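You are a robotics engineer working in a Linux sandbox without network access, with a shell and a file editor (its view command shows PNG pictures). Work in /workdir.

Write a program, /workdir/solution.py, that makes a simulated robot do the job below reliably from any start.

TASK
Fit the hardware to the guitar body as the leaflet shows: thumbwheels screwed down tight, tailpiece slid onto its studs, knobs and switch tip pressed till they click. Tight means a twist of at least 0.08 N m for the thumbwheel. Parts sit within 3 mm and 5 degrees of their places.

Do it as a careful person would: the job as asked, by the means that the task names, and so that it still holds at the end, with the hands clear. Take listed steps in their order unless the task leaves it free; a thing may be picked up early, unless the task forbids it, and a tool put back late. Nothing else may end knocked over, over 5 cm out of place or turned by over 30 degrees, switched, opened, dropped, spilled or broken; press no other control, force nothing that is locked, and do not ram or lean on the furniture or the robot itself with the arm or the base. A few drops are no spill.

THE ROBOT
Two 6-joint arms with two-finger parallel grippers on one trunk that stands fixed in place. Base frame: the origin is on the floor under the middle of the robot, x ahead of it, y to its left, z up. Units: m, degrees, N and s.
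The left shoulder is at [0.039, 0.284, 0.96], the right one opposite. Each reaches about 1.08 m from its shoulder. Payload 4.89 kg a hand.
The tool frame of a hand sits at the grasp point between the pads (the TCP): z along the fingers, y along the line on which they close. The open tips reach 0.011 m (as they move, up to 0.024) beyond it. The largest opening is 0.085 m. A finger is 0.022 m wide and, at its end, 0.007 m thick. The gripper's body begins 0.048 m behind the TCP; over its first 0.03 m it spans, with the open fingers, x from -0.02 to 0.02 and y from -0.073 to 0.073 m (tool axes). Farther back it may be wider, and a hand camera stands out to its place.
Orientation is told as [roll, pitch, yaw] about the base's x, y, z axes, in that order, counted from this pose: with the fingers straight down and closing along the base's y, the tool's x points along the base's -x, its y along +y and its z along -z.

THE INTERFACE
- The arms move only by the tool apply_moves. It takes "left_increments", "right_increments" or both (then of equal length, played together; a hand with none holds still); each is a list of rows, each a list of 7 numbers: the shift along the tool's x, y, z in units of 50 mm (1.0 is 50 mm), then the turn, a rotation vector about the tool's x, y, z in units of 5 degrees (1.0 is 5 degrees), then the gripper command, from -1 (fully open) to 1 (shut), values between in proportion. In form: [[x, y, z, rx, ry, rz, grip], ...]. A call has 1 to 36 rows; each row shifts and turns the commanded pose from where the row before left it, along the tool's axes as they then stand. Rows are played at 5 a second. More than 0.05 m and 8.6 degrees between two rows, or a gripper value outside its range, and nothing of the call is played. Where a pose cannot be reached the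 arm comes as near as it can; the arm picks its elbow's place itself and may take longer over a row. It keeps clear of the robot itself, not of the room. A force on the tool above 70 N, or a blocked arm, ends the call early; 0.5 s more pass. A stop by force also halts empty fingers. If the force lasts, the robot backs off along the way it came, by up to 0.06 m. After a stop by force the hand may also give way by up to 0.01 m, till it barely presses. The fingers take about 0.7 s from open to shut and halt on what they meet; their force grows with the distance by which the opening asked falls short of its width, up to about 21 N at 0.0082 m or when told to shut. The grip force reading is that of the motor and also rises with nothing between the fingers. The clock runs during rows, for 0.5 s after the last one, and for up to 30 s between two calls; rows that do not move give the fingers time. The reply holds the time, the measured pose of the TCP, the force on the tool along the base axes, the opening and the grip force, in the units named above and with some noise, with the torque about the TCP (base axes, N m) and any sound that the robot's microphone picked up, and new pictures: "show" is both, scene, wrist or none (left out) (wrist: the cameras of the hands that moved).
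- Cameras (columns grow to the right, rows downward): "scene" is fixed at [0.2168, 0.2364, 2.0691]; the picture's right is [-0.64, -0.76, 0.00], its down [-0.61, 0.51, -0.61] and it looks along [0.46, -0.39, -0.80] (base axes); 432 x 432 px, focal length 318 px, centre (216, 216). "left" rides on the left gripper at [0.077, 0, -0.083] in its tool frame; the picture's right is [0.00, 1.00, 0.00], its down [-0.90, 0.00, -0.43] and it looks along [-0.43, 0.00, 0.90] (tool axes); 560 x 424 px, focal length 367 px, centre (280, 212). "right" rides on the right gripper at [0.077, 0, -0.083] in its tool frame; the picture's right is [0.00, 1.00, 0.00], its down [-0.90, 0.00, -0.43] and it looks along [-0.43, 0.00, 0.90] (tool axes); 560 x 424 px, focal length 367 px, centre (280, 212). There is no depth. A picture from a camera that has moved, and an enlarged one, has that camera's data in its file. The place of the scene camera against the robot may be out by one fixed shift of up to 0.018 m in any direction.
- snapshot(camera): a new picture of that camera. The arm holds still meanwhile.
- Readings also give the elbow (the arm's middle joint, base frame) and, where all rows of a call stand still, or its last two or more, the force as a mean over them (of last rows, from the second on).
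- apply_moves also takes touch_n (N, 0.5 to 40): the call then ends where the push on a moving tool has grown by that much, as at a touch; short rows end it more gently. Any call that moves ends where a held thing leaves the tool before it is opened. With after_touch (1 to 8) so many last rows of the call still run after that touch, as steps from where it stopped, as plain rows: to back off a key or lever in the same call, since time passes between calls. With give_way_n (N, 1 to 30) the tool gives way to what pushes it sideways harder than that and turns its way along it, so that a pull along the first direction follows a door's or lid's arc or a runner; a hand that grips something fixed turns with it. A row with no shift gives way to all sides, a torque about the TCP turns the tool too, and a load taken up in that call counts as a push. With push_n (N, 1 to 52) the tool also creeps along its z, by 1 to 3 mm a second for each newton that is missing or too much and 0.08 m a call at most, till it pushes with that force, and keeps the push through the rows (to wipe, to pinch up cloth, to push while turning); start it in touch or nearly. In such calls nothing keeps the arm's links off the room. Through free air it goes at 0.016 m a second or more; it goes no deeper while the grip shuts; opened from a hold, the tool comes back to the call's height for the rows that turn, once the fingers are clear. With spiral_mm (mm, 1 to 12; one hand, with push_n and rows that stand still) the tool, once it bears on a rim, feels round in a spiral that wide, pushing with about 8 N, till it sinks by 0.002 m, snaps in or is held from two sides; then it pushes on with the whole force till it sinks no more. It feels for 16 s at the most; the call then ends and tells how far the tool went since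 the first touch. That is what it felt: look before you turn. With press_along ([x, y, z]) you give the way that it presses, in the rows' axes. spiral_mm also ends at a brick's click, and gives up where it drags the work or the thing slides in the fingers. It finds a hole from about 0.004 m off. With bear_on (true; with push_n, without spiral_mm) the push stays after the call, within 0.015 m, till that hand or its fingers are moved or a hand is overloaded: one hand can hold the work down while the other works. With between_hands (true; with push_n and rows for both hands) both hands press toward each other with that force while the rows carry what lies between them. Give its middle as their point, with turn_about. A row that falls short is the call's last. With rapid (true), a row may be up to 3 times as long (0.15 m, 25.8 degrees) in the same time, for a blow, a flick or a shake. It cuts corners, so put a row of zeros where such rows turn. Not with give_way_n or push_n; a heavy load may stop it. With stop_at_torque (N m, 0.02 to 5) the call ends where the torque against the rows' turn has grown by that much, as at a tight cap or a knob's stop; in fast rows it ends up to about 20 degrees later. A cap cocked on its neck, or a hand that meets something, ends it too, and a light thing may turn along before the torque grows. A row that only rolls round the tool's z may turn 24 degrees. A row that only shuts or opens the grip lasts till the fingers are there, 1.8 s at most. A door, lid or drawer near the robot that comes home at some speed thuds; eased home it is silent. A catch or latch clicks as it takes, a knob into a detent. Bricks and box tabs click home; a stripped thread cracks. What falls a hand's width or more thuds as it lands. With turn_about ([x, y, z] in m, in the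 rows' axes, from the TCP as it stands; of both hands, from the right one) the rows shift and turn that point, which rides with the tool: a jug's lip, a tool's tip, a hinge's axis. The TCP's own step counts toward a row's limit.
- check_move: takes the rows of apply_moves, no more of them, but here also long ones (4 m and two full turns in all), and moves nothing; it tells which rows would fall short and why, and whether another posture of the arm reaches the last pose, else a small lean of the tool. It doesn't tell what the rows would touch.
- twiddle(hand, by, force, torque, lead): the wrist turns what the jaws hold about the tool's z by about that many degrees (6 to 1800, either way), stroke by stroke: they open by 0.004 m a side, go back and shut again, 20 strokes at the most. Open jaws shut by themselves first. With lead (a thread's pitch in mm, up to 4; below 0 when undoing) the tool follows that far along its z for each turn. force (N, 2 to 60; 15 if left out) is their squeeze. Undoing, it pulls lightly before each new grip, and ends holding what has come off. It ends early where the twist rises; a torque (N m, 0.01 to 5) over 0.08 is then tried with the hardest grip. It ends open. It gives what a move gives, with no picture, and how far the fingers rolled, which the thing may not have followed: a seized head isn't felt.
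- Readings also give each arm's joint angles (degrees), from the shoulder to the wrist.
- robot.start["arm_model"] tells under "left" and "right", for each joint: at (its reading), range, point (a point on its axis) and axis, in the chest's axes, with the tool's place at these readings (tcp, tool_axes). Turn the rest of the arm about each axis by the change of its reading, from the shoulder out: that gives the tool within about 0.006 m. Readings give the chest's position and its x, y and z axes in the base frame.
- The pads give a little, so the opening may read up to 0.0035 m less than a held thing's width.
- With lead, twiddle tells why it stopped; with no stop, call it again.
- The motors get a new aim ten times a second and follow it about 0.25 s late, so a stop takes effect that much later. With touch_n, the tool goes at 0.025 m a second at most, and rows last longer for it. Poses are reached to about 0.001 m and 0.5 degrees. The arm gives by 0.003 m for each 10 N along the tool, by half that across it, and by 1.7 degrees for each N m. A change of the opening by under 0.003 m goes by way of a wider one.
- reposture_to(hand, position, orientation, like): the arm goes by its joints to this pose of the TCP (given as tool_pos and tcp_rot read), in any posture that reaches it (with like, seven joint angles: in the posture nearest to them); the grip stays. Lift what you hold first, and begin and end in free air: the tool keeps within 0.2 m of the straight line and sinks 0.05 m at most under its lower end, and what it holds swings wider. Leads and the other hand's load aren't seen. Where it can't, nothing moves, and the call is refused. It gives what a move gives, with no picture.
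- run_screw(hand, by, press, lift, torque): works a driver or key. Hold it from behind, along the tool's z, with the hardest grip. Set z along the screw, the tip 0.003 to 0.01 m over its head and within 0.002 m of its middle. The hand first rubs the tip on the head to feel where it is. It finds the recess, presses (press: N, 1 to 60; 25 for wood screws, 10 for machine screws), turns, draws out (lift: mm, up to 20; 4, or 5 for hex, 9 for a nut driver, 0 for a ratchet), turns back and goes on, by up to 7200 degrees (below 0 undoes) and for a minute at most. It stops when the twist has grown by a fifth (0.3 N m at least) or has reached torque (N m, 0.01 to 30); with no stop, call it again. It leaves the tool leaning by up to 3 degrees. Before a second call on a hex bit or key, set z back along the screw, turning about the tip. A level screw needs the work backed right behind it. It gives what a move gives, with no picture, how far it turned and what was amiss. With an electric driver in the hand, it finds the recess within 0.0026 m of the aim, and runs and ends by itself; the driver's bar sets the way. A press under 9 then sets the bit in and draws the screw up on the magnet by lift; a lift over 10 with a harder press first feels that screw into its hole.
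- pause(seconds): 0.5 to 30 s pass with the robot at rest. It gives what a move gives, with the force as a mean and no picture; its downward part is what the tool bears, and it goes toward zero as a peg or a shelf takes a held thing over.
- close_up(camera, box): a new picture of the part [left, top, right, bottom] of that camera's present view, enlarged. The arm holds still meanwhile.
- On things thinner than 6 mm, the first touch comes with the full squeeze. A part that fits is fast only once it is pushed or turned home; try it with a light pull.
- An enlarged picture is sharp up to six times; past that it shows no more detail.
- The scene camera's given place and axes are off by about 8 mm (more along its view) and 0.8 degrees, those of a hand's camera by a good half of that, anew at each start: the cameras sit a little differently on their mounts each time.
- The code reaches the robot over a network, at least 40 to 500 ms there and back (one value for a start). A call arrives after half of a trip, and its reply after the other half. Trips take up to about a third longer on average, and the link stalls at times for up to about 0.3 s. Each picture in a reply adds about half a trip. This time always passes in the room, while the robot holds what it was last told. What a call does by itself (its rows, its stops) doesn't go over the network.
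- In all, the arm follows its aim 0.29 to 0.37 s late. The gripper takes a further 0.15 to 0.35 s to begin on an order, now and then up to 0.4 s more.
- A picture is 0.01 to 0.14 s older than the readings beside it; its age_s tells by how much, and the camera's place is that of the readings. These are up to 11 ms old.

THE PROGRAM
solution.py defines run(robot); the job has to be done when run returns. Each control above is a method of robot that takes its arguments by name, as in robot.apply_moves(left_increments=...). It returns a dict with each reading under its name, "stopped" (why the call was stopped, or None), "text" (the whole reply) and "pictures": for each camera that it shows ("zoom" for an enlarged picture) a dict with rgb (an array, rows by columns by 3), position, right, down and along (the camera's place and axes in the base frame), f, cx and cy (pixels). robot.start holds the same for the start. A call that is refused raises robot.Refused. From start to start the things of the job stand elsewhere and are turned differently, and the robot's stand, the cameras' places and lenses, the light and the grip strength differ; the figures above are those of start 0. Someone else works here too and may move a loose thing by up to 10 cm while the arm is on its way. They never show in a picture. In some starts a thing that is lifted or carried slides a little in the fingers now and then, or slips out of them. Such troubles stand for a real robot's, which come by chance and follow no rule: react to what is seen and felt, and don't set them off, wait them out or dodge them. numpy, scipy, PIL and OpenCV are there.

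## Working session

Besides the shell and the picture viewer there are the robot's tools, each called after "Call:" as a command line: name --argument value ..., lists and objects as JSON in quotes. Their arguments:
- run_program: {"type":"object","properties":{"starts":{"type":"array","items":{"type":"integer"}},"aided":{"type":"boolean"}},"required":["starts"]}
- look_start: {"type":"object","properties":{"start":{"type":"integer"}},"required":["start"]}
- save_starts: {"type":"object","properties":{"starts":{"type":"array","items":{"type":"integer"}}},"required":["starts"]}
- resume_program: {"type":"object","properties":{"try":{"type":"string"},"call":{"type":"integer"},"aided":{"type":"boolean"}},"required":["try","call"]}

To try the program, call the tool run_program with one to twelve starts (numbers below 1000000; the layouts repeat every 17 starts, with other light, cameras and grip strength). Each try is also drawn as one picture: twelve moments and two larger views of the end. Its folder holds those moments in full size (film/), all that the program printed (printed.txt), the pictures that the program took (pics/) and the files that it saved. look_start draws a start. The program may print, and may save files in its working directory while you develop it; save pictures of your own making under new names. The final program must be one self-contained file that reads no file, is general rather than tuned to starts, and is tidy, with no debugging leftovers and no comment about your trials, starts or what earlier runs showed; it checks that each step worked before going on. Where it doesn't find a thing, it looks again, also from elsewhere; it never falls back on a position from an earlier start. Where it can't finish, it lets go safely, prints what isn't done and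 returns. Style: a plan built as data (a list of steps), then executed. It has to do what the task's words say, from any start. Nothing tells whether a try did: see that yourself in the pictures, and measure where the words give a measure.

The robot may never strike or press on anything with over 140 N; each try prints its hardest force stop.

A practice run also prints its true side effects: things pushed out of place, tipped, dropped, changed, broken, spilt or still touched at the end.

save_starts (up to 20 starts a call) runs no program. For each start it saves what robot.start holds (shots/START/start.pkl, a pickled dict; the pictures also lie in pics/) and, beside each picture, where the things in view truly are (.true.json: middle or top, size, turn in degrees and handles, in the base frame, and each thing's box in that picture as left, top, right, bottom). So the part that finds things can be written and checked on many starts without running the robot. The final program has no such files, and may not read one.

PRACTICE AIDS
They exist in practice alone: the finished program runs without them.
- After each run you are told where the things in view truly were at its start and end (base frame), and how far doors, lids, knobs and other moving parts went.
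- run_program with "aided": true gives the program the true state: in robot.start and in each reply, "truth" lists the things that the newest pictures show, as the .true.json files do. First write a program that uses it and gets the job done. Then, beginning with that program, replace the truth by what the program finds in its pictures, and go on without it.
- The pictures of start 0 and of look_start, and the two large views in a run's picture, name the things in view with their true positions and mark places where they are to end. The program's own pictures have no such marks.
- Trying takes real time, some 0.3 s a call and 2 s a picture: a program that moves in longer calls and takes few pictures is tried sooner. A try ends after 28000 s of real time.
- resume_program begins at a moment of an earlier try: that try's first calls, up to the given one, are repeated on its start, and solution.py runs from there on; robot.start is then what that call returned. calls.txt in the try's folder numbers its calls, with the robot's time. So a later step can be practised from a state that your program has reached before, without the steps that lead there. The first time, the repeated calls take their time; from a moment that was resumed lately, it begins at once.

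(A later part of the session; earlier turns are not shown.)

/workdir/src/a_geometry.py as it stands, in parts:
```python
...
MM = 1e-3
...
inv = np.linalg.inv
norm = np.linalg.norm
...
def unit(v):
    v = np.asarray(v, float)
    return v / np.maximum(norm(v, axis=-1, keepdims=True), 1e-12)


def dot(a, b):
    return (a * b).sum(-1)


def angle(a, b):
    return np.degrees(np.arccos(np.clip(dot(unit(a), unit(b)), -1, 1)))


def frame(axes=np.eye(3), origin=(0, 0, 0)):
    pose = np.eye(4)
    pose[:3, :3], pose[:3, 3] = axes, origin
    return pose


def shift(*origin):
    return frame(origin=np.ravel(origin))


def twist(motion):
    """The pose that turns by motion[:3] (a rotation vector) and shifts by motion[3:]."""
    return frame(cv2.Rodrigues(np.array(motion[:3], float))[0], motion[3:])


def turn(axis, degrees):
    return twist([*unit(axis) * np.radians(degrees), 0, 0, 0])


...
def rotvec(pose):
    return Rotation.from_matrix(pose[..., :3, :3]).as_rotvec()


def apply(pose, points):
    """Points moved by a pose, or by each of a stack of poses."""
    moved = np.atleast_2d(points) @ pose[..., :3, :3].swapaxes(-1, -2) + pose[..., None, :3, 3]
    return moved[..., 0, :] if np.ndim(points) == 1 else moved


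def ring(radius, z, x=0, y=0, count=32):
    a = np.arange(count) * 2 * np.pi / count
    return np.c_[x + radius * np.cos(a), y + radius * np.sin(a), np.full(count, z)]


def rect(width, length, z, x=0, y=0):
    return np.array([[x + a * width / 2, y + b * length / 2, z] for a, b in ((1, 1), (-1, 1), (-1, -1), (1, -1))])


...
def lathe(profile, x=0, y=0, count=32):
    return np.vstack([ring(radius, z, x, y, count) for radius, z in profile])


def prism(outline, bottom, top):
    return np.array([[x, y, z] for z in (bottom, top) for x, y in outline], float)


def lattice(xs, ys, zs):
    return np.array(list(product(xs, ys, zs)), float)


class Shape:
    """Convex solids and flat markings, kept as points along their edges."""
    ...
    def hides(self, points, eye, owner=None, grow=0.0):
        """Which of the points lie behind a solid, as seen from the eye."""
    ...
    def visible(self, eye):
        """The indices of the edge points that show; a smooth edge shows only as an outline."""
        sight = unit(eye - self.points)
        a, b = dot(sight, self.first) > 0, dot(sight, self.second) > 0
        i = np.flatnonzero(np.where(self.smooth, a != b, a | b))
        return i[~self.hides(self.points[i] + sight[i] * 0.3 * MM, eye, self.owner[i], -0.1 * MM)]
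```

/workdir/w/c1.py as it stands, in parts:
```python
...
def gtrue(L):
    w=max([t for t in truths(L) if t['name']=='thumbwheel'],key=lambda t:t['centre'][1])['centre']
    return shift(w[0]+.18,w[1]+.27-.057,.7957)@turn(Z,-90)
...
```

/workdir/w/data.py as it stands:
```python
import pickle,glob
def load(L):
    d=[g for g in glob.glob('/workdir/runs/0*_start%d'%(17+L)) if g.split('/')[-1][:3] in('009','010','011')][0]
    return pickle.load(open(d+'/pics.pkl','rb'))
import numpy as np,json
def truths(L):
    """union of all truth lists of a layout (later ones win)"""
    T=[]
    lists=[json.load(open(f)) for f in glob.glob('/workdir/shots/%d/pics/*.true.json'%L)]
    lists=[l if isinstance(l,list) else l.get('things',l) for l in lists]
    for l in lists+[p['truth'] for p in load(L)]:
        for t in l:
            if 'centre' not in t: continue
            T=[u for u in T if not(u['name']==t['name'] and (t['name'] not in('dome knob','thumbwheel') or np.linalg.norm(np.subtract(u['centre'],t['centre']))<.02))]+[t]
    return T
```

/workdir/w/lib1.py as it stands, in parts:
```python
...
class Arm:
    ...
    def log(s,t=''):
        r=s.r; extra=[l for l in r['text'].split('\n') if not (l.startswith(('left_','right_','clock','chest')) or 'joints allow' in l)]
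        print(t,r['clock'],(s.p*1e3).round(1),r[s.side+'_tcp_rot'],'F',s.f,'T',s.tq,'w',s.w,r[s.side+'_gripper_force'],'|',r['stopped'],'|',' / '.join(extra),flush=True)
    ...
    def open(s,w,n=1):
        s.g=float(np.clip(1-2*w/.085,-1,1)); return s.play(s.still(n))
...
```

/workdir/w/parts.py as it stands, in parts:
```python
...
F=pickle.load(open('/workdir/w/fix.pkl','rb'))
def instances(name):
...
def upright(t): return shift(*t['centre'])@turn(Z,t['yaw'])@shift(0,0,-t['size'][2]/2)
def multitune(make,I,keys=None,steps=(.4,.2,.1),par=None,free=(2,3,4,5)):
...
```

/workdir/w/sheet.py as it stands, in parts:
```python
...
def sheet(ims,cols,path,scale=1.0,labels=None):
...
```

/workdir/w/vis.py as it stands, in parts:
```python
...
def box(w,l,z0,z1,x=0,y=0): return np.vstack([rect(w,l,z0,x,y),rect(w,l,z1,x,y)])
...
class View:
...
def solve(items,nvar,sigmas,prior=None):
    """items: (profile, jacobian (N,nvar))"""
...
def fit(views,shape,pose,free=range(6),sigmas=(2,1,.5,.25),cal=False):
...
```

View /workdir/w/v0.png

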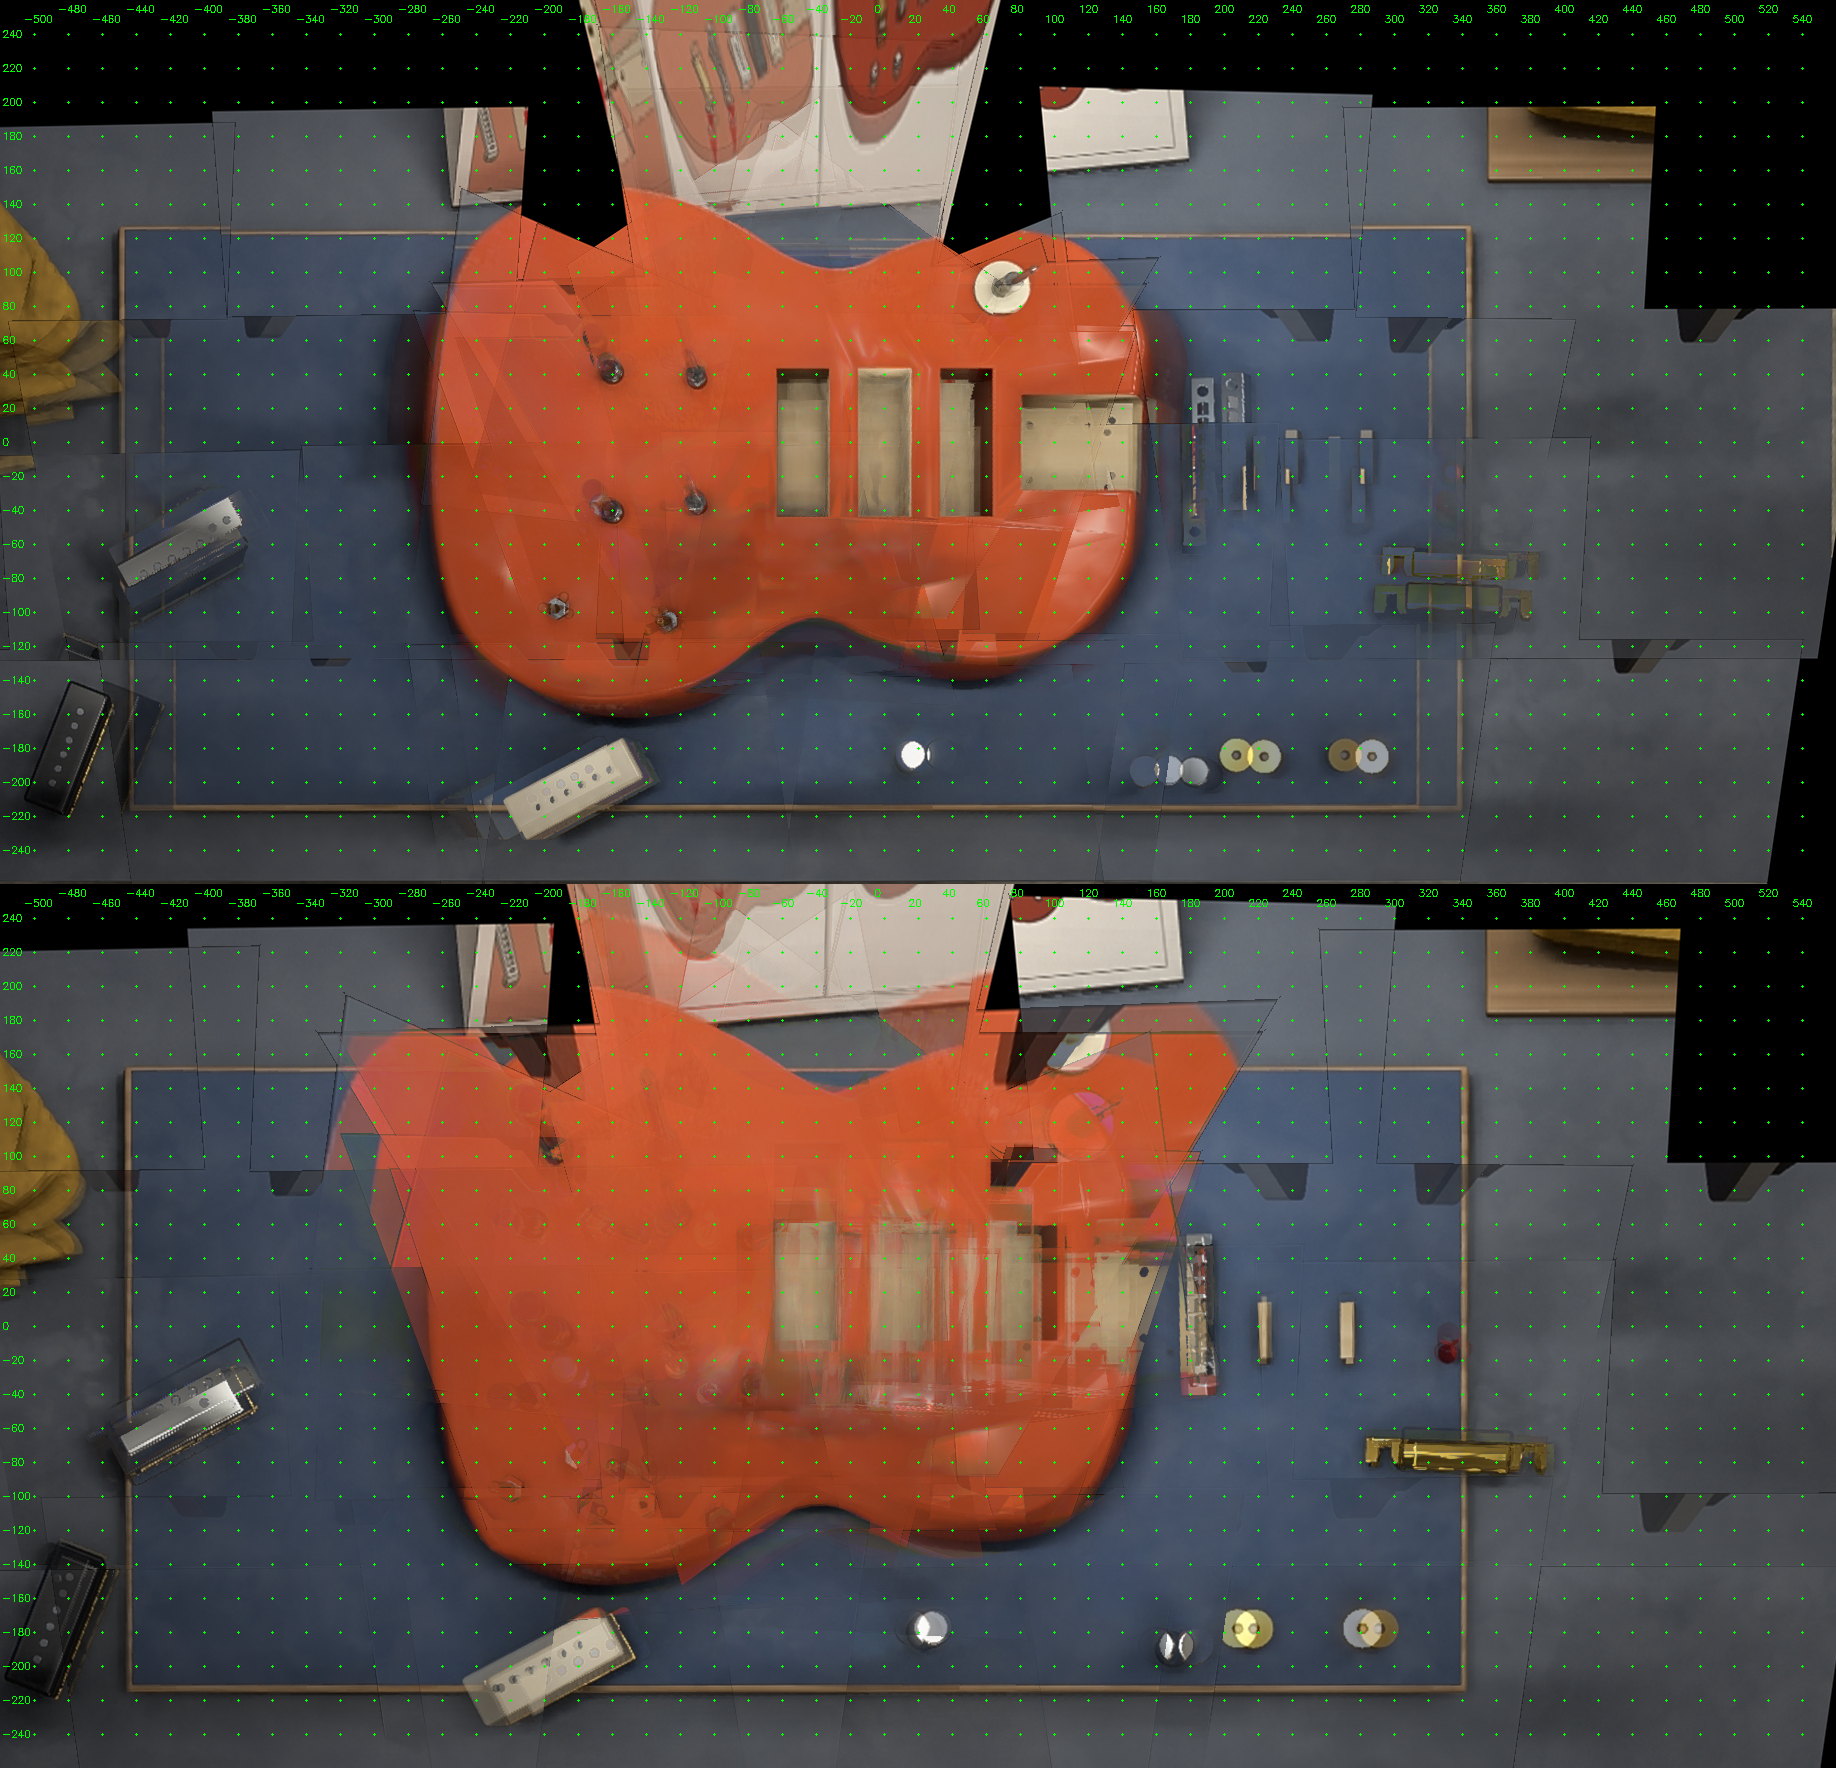

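```bash
cd /workdir/w; cat > c7.py <<'E'
from parts import *
from c1 import gtrue,G
I=[]
for L in (1,2,4,6,7,8,9,12,16):
    o=load(L); g=gtrue(L); g[2,3]=.7955
    V=[View(p,F[L,p['side']]) for p in o if p['name'] in('over','cal')]
    g=fit(V,G,g,(3,4),(.5,.3))
    I.append(dict(views=[View(p,F[L,p['side']]) for p in o if p['name'] not in('cal',)],pose=g,L=L))
import parts; f0=parts.fit; parts.fit=lambda v,S,p,*a:p
def board(x0=-447,x1=343,y0=-215,y1=155,z=-41.5,rim=3,zb=-55.5):
    return Shape([box(x1-x0,y1-y0,zb,z,(x0+x1)/2,(y0+y1)/2)],[rect(x1-x0-2*rim,y1-y0-2*rim,z,(x0+x1)/2,(y0+y1)/2)],6)
multitune(board,I,steps=(1,.4,.2))
def blocks(a=222,b=272,w=8,l=36,y=0,h=8): return Shape([box(w,l,-41.5,-41.5+h,x,y) for x in(a,b)])
multitune(blocks,I,steps=(1,.4,.2))
parts.fit=f0
def knob(r=10.3,h=19.3,cr=8.5,ch=1.7,hr=4.2,r2=10.3): return Shape([lathe([(r,0),(r2,h-ch),(cr,h)])],[ring(hr,0)[::-1]],1)
I=[i for i in instances('dome knob') if i['t']['tilt']==0]
for i in I: i['pose']=upright(i['t'])
print(len(I),I[0]['t']); multitune(knob,I,keys='r r2 h cr ch'.split(),free=(3,4))
def tip(r=5.9,h=18.3,cr=4,ch=2): return Shape([lathe([(r,0),(r,h-ch),(cr,h)])],[],1)
I=[i for i in instances('switch tip') if i['t']['tilt']==0]
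for i in I: i['pose']=upright(i['t'])
print(len(I),I[0]['t']); multitune(tip,I,free=(3,4)); ims=[i['views'][0].rgb[112:312,180:380] for i in I[:6]]
def bridge(w=14.8,l=91,h=10,hy=37,hr=3.8,sw=3.8,sh=3.6,sl=8,sp=10):
    return Shape([box(w,l,0,h)]+[np.array([[x,y*sp+e*sl/2,z] for e in(-1,1) for x,z in((-sw,h),(sw,h),(0,h+sh))]) for y in np.arange(6)-2.5],[ring(hr,h,0,y,20) for y in(-hy,hy)],1)
I=[i for i in instances('saddle bridge') if i['t']['tilt']==0]
for i in I: i['pose']=upright(i['t'])
print(len(I),I[0]['t']); multitune(bridge,I,free=(2,3,4))
sheet(ims,6,'v0.png',1.5)
E
time python3 c7.py
```

```text
0.58 {'x0': -446, 'x1': 342, 'y0': -214, 'y1': 157, 'z': -42.5, 'rim': 3, 'zb': -54.5}
0.457 {'x0': -446, 'x1': 342, 'y0': -214.4, 'y1': 157.4, 'z': -42.5, 'rim': 3.4, 'zb': -54.1}
0.453 {'x0': -446.2, 'x1': 342.4, 'y0': -214.4, 'y1': 157.8, 'z': -42.7, 'rim': 3.4, 'zb': -53.7}
0.492 {'a': 223, 'b': 273, 'w': 8, 'l': 37, 'y': -6, 'h': 6}
0.393 {'a': 223, 'b': 273, 'w': 8, 'l': 37.8, 'y': -6, 'h': 6.4}
0.37 {'a': 223.2, 'b': 273, 'w': 8, 'l': 37.8, 'y': -6, 'h': 6.4}
25 {'name': 'dome knob', 'centre': [0.821, -0.186, 0.763], 'size': [0.021, 0.021, 0.019], 'yaw': 157.0, 'tilt': 0, 'foot_top_z': [0.754, 0.773]}
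0.567 {'r': 10.3, 'h': 19.3, 'cr': 8.5, 'ch': 1.7, 'hr': 4.2, 'r2': 10.3}
0.499 {'r': 10.5, 'h': 19.3, 'cr': 8.5, 'ch': 1.7, 'hr': 4.2, 'r2': 10.5}
0.522 {'r': 10.5, 'h': 19.1, 'cr': 8.4, 'ch': 1.6, 'hr': 4.2, 'r2': 10.5}
5 {'name': 'switch tip', 'centre': [0.685, -0.133, 0.763], 'size': [0.012, 0.012, 0.018], 'yaw': -76.0, 'tilt': 0, 'foot_top_z': [0.754, 0.772]}
0.723 {'r': 5.9, 'h': 17.9, 'cr': 4, 'ch': 2}
0.63 {'r': 6.1, 'h': 17.7, 'cr': 4, 'ch': 1.8}
0.703 {'r': 6.0, 'h': 17.5, 'cr': 4, 'ch': 1.7}
11 {'name': 'saddle bridge', 'centre': [0.917, -0.387, 0.761], 'size': [0.015, 0.092, 0.014], 'yaw': 112.0, 'tilt': 0, 'foot_top_z': [0.754, 0.768]}
0.508 {'w': 14.8, 'l': 91.4, 'h': 9.6, 'hy': 37, 'hr': 3.8, 'sw': 3.8, 'sh': 2.8, 'sl': 7.6, 'sp': 10}
0.443 {'w': 14.8, 'l': 91.6, 'h': 9.4, 'hy': 37, 'hr': 3.6, 'sw': 3.8, 'sh': 2.8, 'sl': 7.6, 'sp': 10}
0.446 {'w': 14.8, 'l': 91.7, 'h': 9.4, 'hy': 37, 'hr': 3.6, 'sw': 3.8, 'sh': 2.8, 'sl': 7.7, 'sp': 10}
real	0m41.466s
user	0m39.340s
sys	0m2.080s
```

View /workdir/w/v0.png

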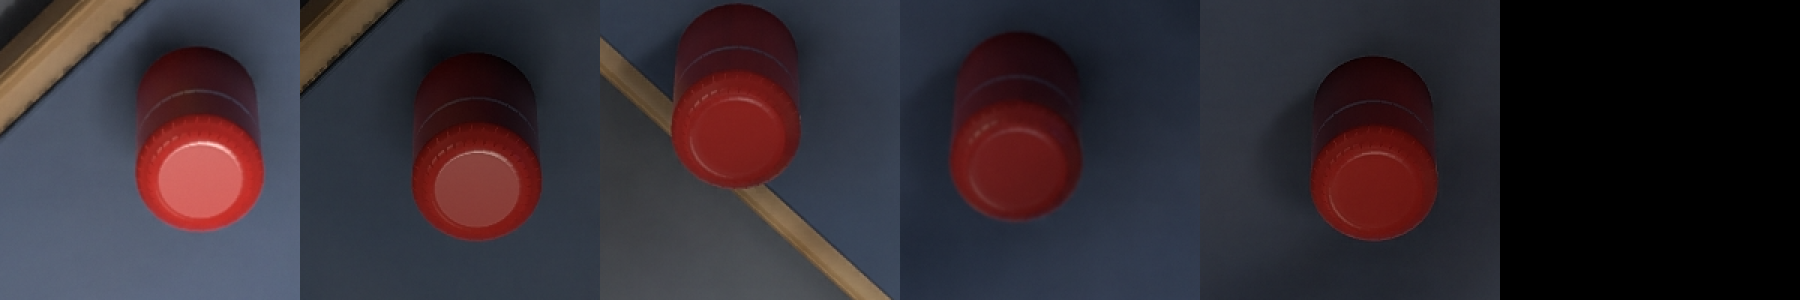

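```bash
cd /workdir/src; cat > b_models.py <<'E'


# ------------------------------------------------------------------ models
# The guitar's frame: origin on its top in the middle cavity, x toward the neck.

POSTS = ((-110, -37), (-110, 37))
STUDS = ((-160, -41), (-160, 41))
POTS = ((-127, -105), (-192, -98))
SWITCH = (68, 90)
CAVITIES = (-48, 0, 48)
BOARD_Z, TABLE_Z = -42, -56


def guitar_fittings():
    solids = []
    for x, y in POSTS:
        solids += [lathe(p, x, y, 24) for p in ([(5.9, 0), (5.9, 3.8)], [(2.8, 3.8), (2.8, 20.7), (1.8, 21.7)])]
    for x, y in STUDS:
        solids += [lathe(p, x, y, 24) for p in ([(7, 0), (7, 1.9), (6, 2.9)], [(3, 2.9), (3, 10.8)],
                                                [(6.3, 10.8), (6.3, 12.8), (5.8, 13.3)])]
    solids += [lathe([(2.9, 3.1), (2.9, 13.5), (1.7, 14.7)], x, y, 24) for x, y in POTS]
    solids += [lathe(p, *SWITCH, 24) for p in ([(16.1, 0), (16.1, 1.2)], [(5.5, 1.2), (5.5, 7.1)],
                                               [(2, 7.1), (2, 16.4), (1, 17.4)])]
    return Shape(solids, [rect(31.6, 87.6, 0, x) for x in CAVITIES], 2)


def guitar_body():
    bouts = ([(-267, 0), (-263, 60), (-248, 106), (-215, 139), (-165, 153), (-120, 146), (-70, 119), (-35, 103)],
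             [(-35, 103), (5, 115), (55, 129), (100, 121), (132, 96), (148, 56), (153, 0)])
    return Shape([prism([(x, side * y) for x, y in bout for side in (1, -1)], BOARD_Z, 0) for bout in bouts], spacing=4)


def kit_board():
    rests = [box(8, 38, BOARD_Z, BOARD_Z + 7, x, -6) for x in (223, 273)]
    pegs = [lathe([(6, BOARD_Z), (6, BOARD_Z + 8)], x, -180, 16) for x in (213, 283)]
    return Shape([box(789, 372, TABLE_Z, BOARD_Z, -52, -28.5), *rests, *pegs], [rect(782, 365, BOARD_Z, -52, -28.5)], 4)


FITTINGS, BODY, BOARD = guitar_fittings(), guitar_body(), kit_board()
LEAFLET = Shape([np.vstack([rect(440, 140, TABLE_Z, -40, 245), rect(440, 50, 215, -40, 290)])], spacing=50)


class Kind:
    """A sort of part.  Its origin is the middle of the block that the fingers may hold;
    z is up and y is its length.  yaws are the turns about z that leave it the same."""

    def __init__(self, name, block, solids, marks, yaws):
        down = np.array([0, 0, block[2] / 2])
        self.shape = Shape([s - down for s in solids], [m - down for m in marks], 1.5 if block[1] > 30 else 1)
        self.name, self.half, self.yaws = name, np.array(block) * MM / 2, yaws
        self.round = len(yaws) > 2
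        self.radius = norm(self.shape.corners, axis=1).max()


def tailpiece_solids():
    solids = [np.vstack([rect(13.4, 62, 0), box(16.8, 65.4, 1.7, 13.4), rect(13.4, 62, 15.1)])]
    for end in (-1, 1):
        for outline in ([(-8.8, 32), (-8.8, 52), (-3.9, 52), (-3.9, 32)],
                        [(-3.9, 52), (8.8, 52), (8.8, 46.4), (5, 44.6), (-3.9, 44.6)],
                        [(-3.9, 32), (8.8, 32), (8.8, 35.6), (5, 37.4), (-3.9, 37.4)]):
            solids.append(prism([(x, end * y) for x, y in outline], 2.2, 7.5))
    return solids


STRINGS = np.arange(-25, 26, 10)
ANY_YAW = tuple(range(0, 360, 15))
WHEEL = Kind("thumbwheel", (21, 21, 7), [lathe([(10.6, 0), (10.6, 7)])], [ring(3.4, 7), ring(3.4, 0)[::-1]], ANY_YAW)
BRIDGE = Kind("bridge", (14.8, 88, 10),
              [box(14.8, 91.6, 0, 10)]
              + [np.array([(x, y + end, z) for end in (-3.9, 3.9) for x, z in ((-3.8, 10), (3.8, 10), (0, 12.9))])
                 for y in STRINGS],
              [r for y in (-37, 37) for r in (ring(3.7, 10, 0, y, 20), ring(3.7, 0, 0, y, 20)[::-1])], (0, 180))
TAILPIECE = Kind("tailpiece", (16.8, 62, 15.1), tailpiece_solids(),
                 [apply(turn(Y, -90), ring(1.6, 8.4, 9, y, 10)) for y in STRINGS], (0,))
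PICKUP = Kind("pickup", (29, 82, 26), [box(29.6, 85.8, 0, 1.2), np.vstack([box(28.9, 84.9, 1.2, 24.5), rect(25.9, 81.9, 26)])],
              [ring(2.55, 26, 0, y, 12) for y in STRINGS], (0, 180))
KNOB = Kind("knob", (21, 21, 19.3), [lathe([(10.5, 0), (10.5, 17.7), (8.4, 19.3)])], [ring(4.2, 0)[::-1]], ANY_YAW)
TIP = Kind("switch tip", (12, 12, 18), [lathe([(6, 0), (6, 16.2), (4, 18)])], [ring(3, 0)[::-1]], ANY_YAW)


# -------------------------------------------------------------------- hand

CAMERA = np.array([0.077, 0, -0.083])
SIGHT = unit([-0.43, 0, 0.9])
WIDE = 0.085


def tip_depth(opening):
    """How far the fingertips reach beyond the TCP."""
    return np.interp(opening / MM, (21, 30, 50, 70, 85), (24, 23.5, 21, 16.5, 11)) * MM


def in_pad(x, z, inset=0.0):
    """Whether points, given across the finger and from its tip, lie on the rounded pad."""
    return np.hypot(np.maximum(np.abs(x) - 6 * MM, 0), np.maximum(z + 5 * MM, 0)) <= 5.05 * MM - inset


PAD = lattice(np.arange(-11, 11.1, 0.5), [0], np.arange(-37, 0.1, 0.5)) * MM
PAD = PAD[in_pad(PAD[:, 0], PAD[:, 2])]


@lru_cache(None)
def finger_points(opening, held):
    """Points on the ends of both fingers, all the way from an opening to the width held (mm)."""
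    outline = [(0, 0), (3, 0), (6, 0), (8.5, -0.7), (10.3, -2.5)] + [(11, -z) for z in range(5, 38, 4)]
    pad = [(side * x, y, z) for x, z in outline for side in (1, -1)
           for y in np.linspace(held / 2, opening / 2 + 7, 5)]
    back = lattice((-8, -3, 3, 8), [opening / 2 + 12.5], range(-39, -6, 4))
    one = np.vstack([pad, back]) * MM + tip_depth(held * MM) * Z
    return np.vstack([one, one * [1, -1, 1]])


@lru_cache(None)
def hand_points(opening):
    """Points on the rest of the hand and the wrist, at an opening (mm)."""
    y, tip = opening / 2, tip_depth(opening * MM) / MM
    link = [(y - 2, tip - 38), (y + 16, tip - 38), (y + 32, tip - 47), (y / 2 + 57, tip - 72), (69, tip - 98)]
    points = [(x, side * y, z) for y, z in link for x in (-17, -6, 6, 17) for side in (1, -1)]
    points = np.vstack([points, lattice((-20, 0, 20), range(-30, 31, 15), [-48]),
                        lathe([(40, z) for z in range(-290, -100, 17)], count=16),
                        lattice((-56, -43), (-18, -6, 6, 18), (-124, -105, -86)),
                        lattice((50, 67, 80, 93, 106), (-18, -6, 6, 18), (-122, -103, -84))])
    return points * MM


def hand_outlines(opening):
    """The convex pieces of the fingers, which hide things from the hand's own camera."""
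    y, tip = opening / MM / 2, tip_depth(opening) / MM
    pieces = [lattice((-11, 11), (y, y + 7), (tip, tip - 38)), lattice((-8, 8), (y + 7, y + 13), (tip - 7, tip - 40)),
              np.vstack([lattice((-17, 17), (y - 3, y + 17), [tip - 38]), lattice((-17, 17), (y - 3, y + 33), (tip - 47, -65))])]
    return [piece * [1, side, 1] * MM for piece in pieces for side in (1, -1)]
E
cat > c_fit.py <<'E'


# ----------------------------------------------------------------- fitting

class View:
    """A picture and the camera that took it.  camera.mount corrects the camera's given pose."""

    def __init__(self, picture, camera, tool=None, opening=WIDE):
        self.rgb, self.focal, self.camera = picture["rgb"], picture["f"], camera
        self.centre = np.array([picture["cx"], picture["cy"]]) - 0.5
        u, _, v = np.linalg.svd(np.transpose([picture[k] for k in ("right", "down", "along")]))
        self.given = frame(u @ v, picture["position"] if tool is None else apply(tool, CAMERA))
        self.free = np.ones(self.rgb.shape[:2], np.uint8)
        if tool is not None:
            for piece in hand_outlines(opening):
                self.cover(apply(tool, piece))
            self.free = cv2.erode(self.free, np.ones((5, 5)), iterations=1 if camera.calibrated else 10)
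        self.log = np.log(cv2.GaussianBlur(self.rgb.astype(np.float32), (0, 0), 1.2) + 15)
        gx, gy = (cv2.Sobel(self.log, -1, *order, scale=0.15) for order in ((1, 0), (0, 1)))
        self.tensor = np.dstack([dot(gx, gx), dot(gx, gy), dot(gy, gy)]) * self.free[..., None]

    @property
    def pose(self):
        return self.given @ self.camera.mount

    @property
    def eye(self):
        return self.pose[:3, 3]

    def project(self, points):
        local = apply(inv(self.pose), points)
        return local[..., :2] / np.maximum(local[..., 2:], MM) * self.focal + self.centre

    def cover(self, points):
        """Ignore the part of the picture that these points span."""
        outline = cv2.convexHull(self.project(points).clip(-1e4, 1e4).round().astype(np.int32))
        cv2.fillConvexPoly(self.free, outline, 0)

    def sample(self, image, pixels):
        """The image's values at these pixels (rows by columns by 2); zero outside."""
        return cv2.remap(image, pixels.astype(np.float32), None, cv2.INTER_LINEAR)

    def shows(self, points):
        return self.sample(self.free, self.project(points)[None])[0] > 0


@dataclass
class Camera:
    mount: np.ndarray = field(default_factory=frame)
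    calibrated: bool = False


class Edges:
    """The edges that a picture has across each visible point of a shape's edges."""

    def __init__(self, view, shape, pose, reach, others=()):
        self.local = inv(view.pose) @ pose
        i = shape.visible(inv(self.local)[:3, 3])
        if len(i):
            i = i[view.shows(apply(pose, shape.points[i]))]
        for other, at in others:
            i = i[~other.hides(apply(inv(at) @ pose, shape.points[i]), apply(inv(at), view.eye), grow=-0.3 * MM)]
        self.found = len(i) > 2
        if not self.found:
            return
        self.points = points = apply(self.local, shape.points[i])
        tangents = shape.tangents[i] @ self.local[:3, :3].T
        flat = points[:, :2] / points[:, 2:]
        along = tangents[:, :2] - flat * tangents[:, 2:]
        across = unit(along[:, ::-1] * [1, -1])
        self.weight = norm(along, axis=1) * shape.length[i]
        self.normals = np.c_[across, -dot(across, flat)]
        self.pixel = np.median(points[:, 2]) / view.focal
        span = int(reach / self.pixel) + 4
        steps = np.arange(-span, span + 1)
        pixels = (flat * view.focal + view.centre)[:, None] + steps[:, None] * across[:, None]
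        xx, xy, yy = np.moveaxis(view.sample(view.tensor, pixels), -1, 0)
        a, b = across[:, :1], across[:, 1:]
        energy = np.maximum(xx * a * a + 2 * xy * a * b + yy * b * b, 0)
        askew = np.maximum(xx + yy - energy, 0)
        slope = np.sqrt(energy)
        before, here, after = slope[:, :-2], slope[:, 1:-1], slope[:, 2:]
        peak = (here > before) & (here >= after)
        fraction = np.where(peak, 0.5 * (before - after) / np.minimum(before - 2 * here + after, -1e-9), 0)
        self.strength = peak * (np.maximum(energy - 6 * askew, 0) / (energy + 0.03 ** 2))[:, 1:-1]
        self.offsets = (steps[1:-1] + fraction) * points[:, 2:] / view.focal

    def rates(self, axes):
        """How the points move across their edges as the shape turns and shifts in these axes (camera frame)."""
        normals, arms = self.normals @ axes[:3, :3], (self.points - axes[:3, 3]) @ axes[:3, :3]
        return np.c_[np.cross(arms, normals), normals]

    def matches(self, moved, blur):
        variance = blur ** 2 + (0.4 * self.pixel) ** 2
        return self.strength * np.exp(-(self.offsets - moved) ** 2 / (2 * variance)), variance


def align(terms, blur):
    """The motion that brings the model's edges onto the pictures'.  terms: (edges, rates)."""
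    size = terms[0][1].shape[1]
    motion = np.zeros(size)
    for spread in (1, 1, 1, 0.7, 0.7, 0.7):
        stiffness, pull = np.eye(size) * 1e3, np.zeros(size)
        for edges, rates in terms:
            match, variance = edges.matches((rates @ motion)[:, None], blur * spread)
            weighted = rates.T * (edges.weight / (match.sum(1) + 0.25) / variance)
            stiffness += (weighted * match.sum(1)) @ rates
            pull += weighted @ dot(match, edges.offsets)
        motion = np.linalg.solve(stiffness, pull)
    return motion


FREE, FLAT, SLIDE = [0, 1, 2, 3, 4, 5], [2, 3, 4], [1, 3, 5]


def fit(views, shape, pose, blurs=(2, 1, 0.5, 0.3), free=FREE, axes=np.eye(3), calibrate=False, others=()):
    """Refine a pose.  free lists which of the turns about and shifts along the axes may change;
    with calibrate, the mounts of the cameras are refined too."""
    cameras = list({id(v.camera): v.camera for v in views}.values()) if calibrate else []
    for blur in np.array(blurs) * MM:
        pivot, terms = frame(axes, pose[:3, 3]), []
        for view in views:
            edges = Edges(view, shape, pose, 3 * blur, others)
            if edges.found:
                mounts = [-edges.rates(frame()) * (camera is view.camera) for camera in cameras]
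                terms.append((edges, np.hstack([edges.rates(inv(view.pose) @ pivot)[:, free], *mounts])))
        if not terms:
            break
        motion, step = align(terms, blur), np.zeros(6)
        step[free] = motion[:len(free)]
        pose = pivot @ twist(step) @ inv(pivot) @ pose
        for camera, change in zip(cameras, motion[len(free):].reshape(-1, 6)):
            camera.mount = camera.mount @ twist(change)
    return pose


def agreement(views, shape, pose, blur=0.3, others=()):
    """The share of the shape's visible edges that the pictures bear out."""
    met = total = 0
    for view in views:
        edges = Edges(view, shape, pose, 3 * blur * MM, others)
        if edges.found:
            met += edges.matches(0, blur * MM)[0].max(1) @ edges.weight
            total += edges.weight.sum()
    return met / max(total, 1e-9)
E
cat > e_arm.py <<'E'


# --------------------------------------------------------------------- arm

DOWN = frame(np.diag([-1.0, 1.0, -1.0]))


def between(start, end, step=0.04, degrees=8.0):
    """Poses along the straight way from one pose to another, without the first."""
    spin, way = rotvec(inv(start) @ end), end[:3, 3] - start[:3, 3]
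    count = max(1, int(np.ceil(max(norm(way) / step, np.degrees(norm(spin)) / degrees))))
    return [shift(way * s) @ start @ twist([*spin * s, 0, 0, 0]) for s in np.arange(1, count + 1) / count]


class Arm:
    """One arm: its readings, its commanded pose (aim), its reach and its camera."""

    WRIST, FOREARM, ASIDE, STRETCH = 0.242, 0.1, 0.134, 0.80

    def __init__(self, robot, side):
        self.robot, self.side, self.sign = robot, side, 1 if side == "left" else -1
        self.base = np.add(robot.start["chest position"], robot.start["arm_model"][side]["point"][0])
        self.camera, self.grip, self.load = Camera(), -1.0, None
        self.read(robot.start)
        self.aim = self.pose

    def read(self, reply):
        side = self.side
        axes = Rotation.from_euler("xyz", reply[side + "_tcp_rot"], degrees=True).as_matrix()
        self.pose = frame(axes, reply[side + "_tool_pos"]) @ DOWN
        self.force, self.torque = np.array(reply[side + "_contact_force"]), np.array(reply[side + "_wrist_torque"])
        self.opening, self.stopped, self.text = reply[side + "_width"], reply["stopped"], reply["text"]

    # Reach.

    def wrist_axes(self, wrist, fingers):
        """The elbow's axis, and the axis from the forearm to the wrist."""
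        out = wrist - self.base
        pan = np.arctan2(out[..., 1], out[..., 0]) + self.sign * np.arcsin(
            self.ASIDE / np.maximum(norm(out[..., :2], axis=-1), self.ASIDE))
        hinge = np.stack([-np.sin(pan), np.cos(pan), 0 * pan], -1)
        return hinge, unit(np.cross(fingers, hinge))

    def posture(self, poses):
        """The forearm's end, the wrist's roll and how near the wrist is to lining up with the elbow."""
        fingers = poses[..., :3, 2]
        wrist = poses[..., :3, 3] - self.WRIST * fingers
        hinge, ahead = self.wrist_axes(wrist, fingers)
        roll = np.arctan2(dot(ahead, poses[..., :3, 1]), -dot(ahead, poses[..., :3, 0]))
        return wrist - self.FOREARM * ahead + self.sign * self.ASIDE * hinge, roll, np.abs(dot(fingers, hinge))

    def reaches(self, poses, spare=0.0):
        forearm, roll, lined_up = self.posture(np.asarray(poses))
        stretch = norm(forearm - self.base, axis=-1)
        return (stretch < self.STRETCH - spare) & (stretch > 0.3) & (np.abs(roll) < np.radians(168)) & (lined_up < 0.87)

    def swing(self, start, end):
        """Poses from start to end that keep the wrist within its reach and its roll."""
        ends = np.array([start, end])
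        wrists, rolls = ends[:, :3, 3] - self.WRIST * ends[:, :3, 2], self.posture(ends)[1]
        effort = max(norm(np.diff(wrists, axis=0)) / 0.04, norm(start[:3, 3] - end[:3, 3]) / 0.04,
                     np.hypot(np.degrees(np.ptp(rolls)), angle(*ends[:, :3, 2])) / 7.5, 1)
        poses = []
        for s in np.linspace(0, 1, int(np.ceil(effort)) + 1)[1:]:
            mix = np.array([1 - s, s])
            fingers, wrist, roll = unit(mix @ ends[:, :3, 2]), mix @ wrists, mix @ rolls
            ahead = self.wrist_axes(wrist, fingers)[1]
            x = -np.cos(roll) * ahead - np.sin(roll) * np.cross(fingers, ahead)
            origin = [*(wrist + self.WRIST * fingers)[:2], mix @ ends[:, 2, 3]]
            poses.append(frame(np.c_[x, np.cross(fingers, x), fingers], origin))
        return poses

    # Motion.

    def play(self, poses, grips=None, **options):
        """Follow the poses, one a row.  Returns why it stopped early, or None."""
        rows = []
        for pose, grip in zip(poses, grips or [self.grip] * len(poses)):
            for step in between(rows[-1][0] if rows else self.aim, pose, 0.048, 8.5):
                move = inv(rows[-1][0] if rows else self.aim) @ step
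                rows.append((step, [*move[:3, 3] / 0.05, *np.degrees(rotvec(move)) / 5, grip]))
        for first in range(0, len(rows), 36):
            batch = rows[first:first + 36]
            increments = [[float(v) for v in row] for _, row in batch]
            self.read(self.robot.apply_moves(**{self.side + "_increments": increments}, **options))
            self.aim, self.grip = batch[-1][0], batch[-1][1][6]
            if self.stopped or "push_n" in options or "out of reach" in self.text:
                self.aim = self.pose
                return self.stopped
        return None

    def line(self, pose, step=0.04, **options):
        return self.play(between(self.aim, pose, step), **options)

    def move(self, way, step=0.04, **options):
        return self.line(shift(way) @ self.aim, step, **options)

    def rest(self, rows=2, **options):
        return self.play([self.aim] * rows, **options)

    def open_to(self, opening):
        self.grip = float(np.clip(1 - 2 * opening / WIDE, -1, 1))
        self.rest(1)

    def photograph(self, target=None, size=0.0):
        """A view from the hand's camera, enlarged to a field of this size round the target."""
        if target is None:
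            picture = self.robot.snapshot(camera=self.side)["pictures"][self.side]
        else:
            whole = self.robot.start["pictures"][self.side]
            extent = np.array(whole["rgb"].shape[1::-1])
            local = apply(inv(self.pose), target) - CAMERA
            scale = whole["f"] / (local @ SIGHT)
            half = extent / 2 * np.clip(size * scale / extent[1], 1 / 6, 1)
            middle = np.array([local[1], local @ np.cross(SIGHT, Y)]) * scale + [whole["cx"], whole["cy"]]
            middle = np.clip(middle, half, extent - half)
            corners = [float(v) for v in (*middle - half, *middle + half)]
            picture = self.robot.close_up(camera=self.side, box=corners)["pictures"]["zoom"]
        return View(picture, self.camera, self.pose, self.opening)
E
cd ..; python3 - <<'E'
import pickle
exec(''.join(open('src/'+f).read() for f in('a_geometry.py','b_models.py','c_fit.py','e_arm.py')))
class R: start=pickle.load(open('shots/0/start.pkl','rb'))
a=Arm(R,'right'); print(a.base,np.degrees(a.posture(a.pose)[1]),np.cross(SIGHT,Y),R.start['pictures'].keys(),len(PAD),len(finger_points(40,29)),len(hand_points(40)))
print(np.abs(a.swing(a.pose,shift(.1,0,0)@a.pose@turn(Z,100)@turn(Y,20))[-1]-shift(.1,0,0)@a.pose@turn(Z,100)@turn(Y,20)).max())
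E
```

```text
[ 0.06 -0.42  0.96] 12.606074662658555 [-0.90230382  0.         -0.43110071] dict_keys(['scene', 'right', 'left']) 3317 352 331
2.220446049250313e-16
```

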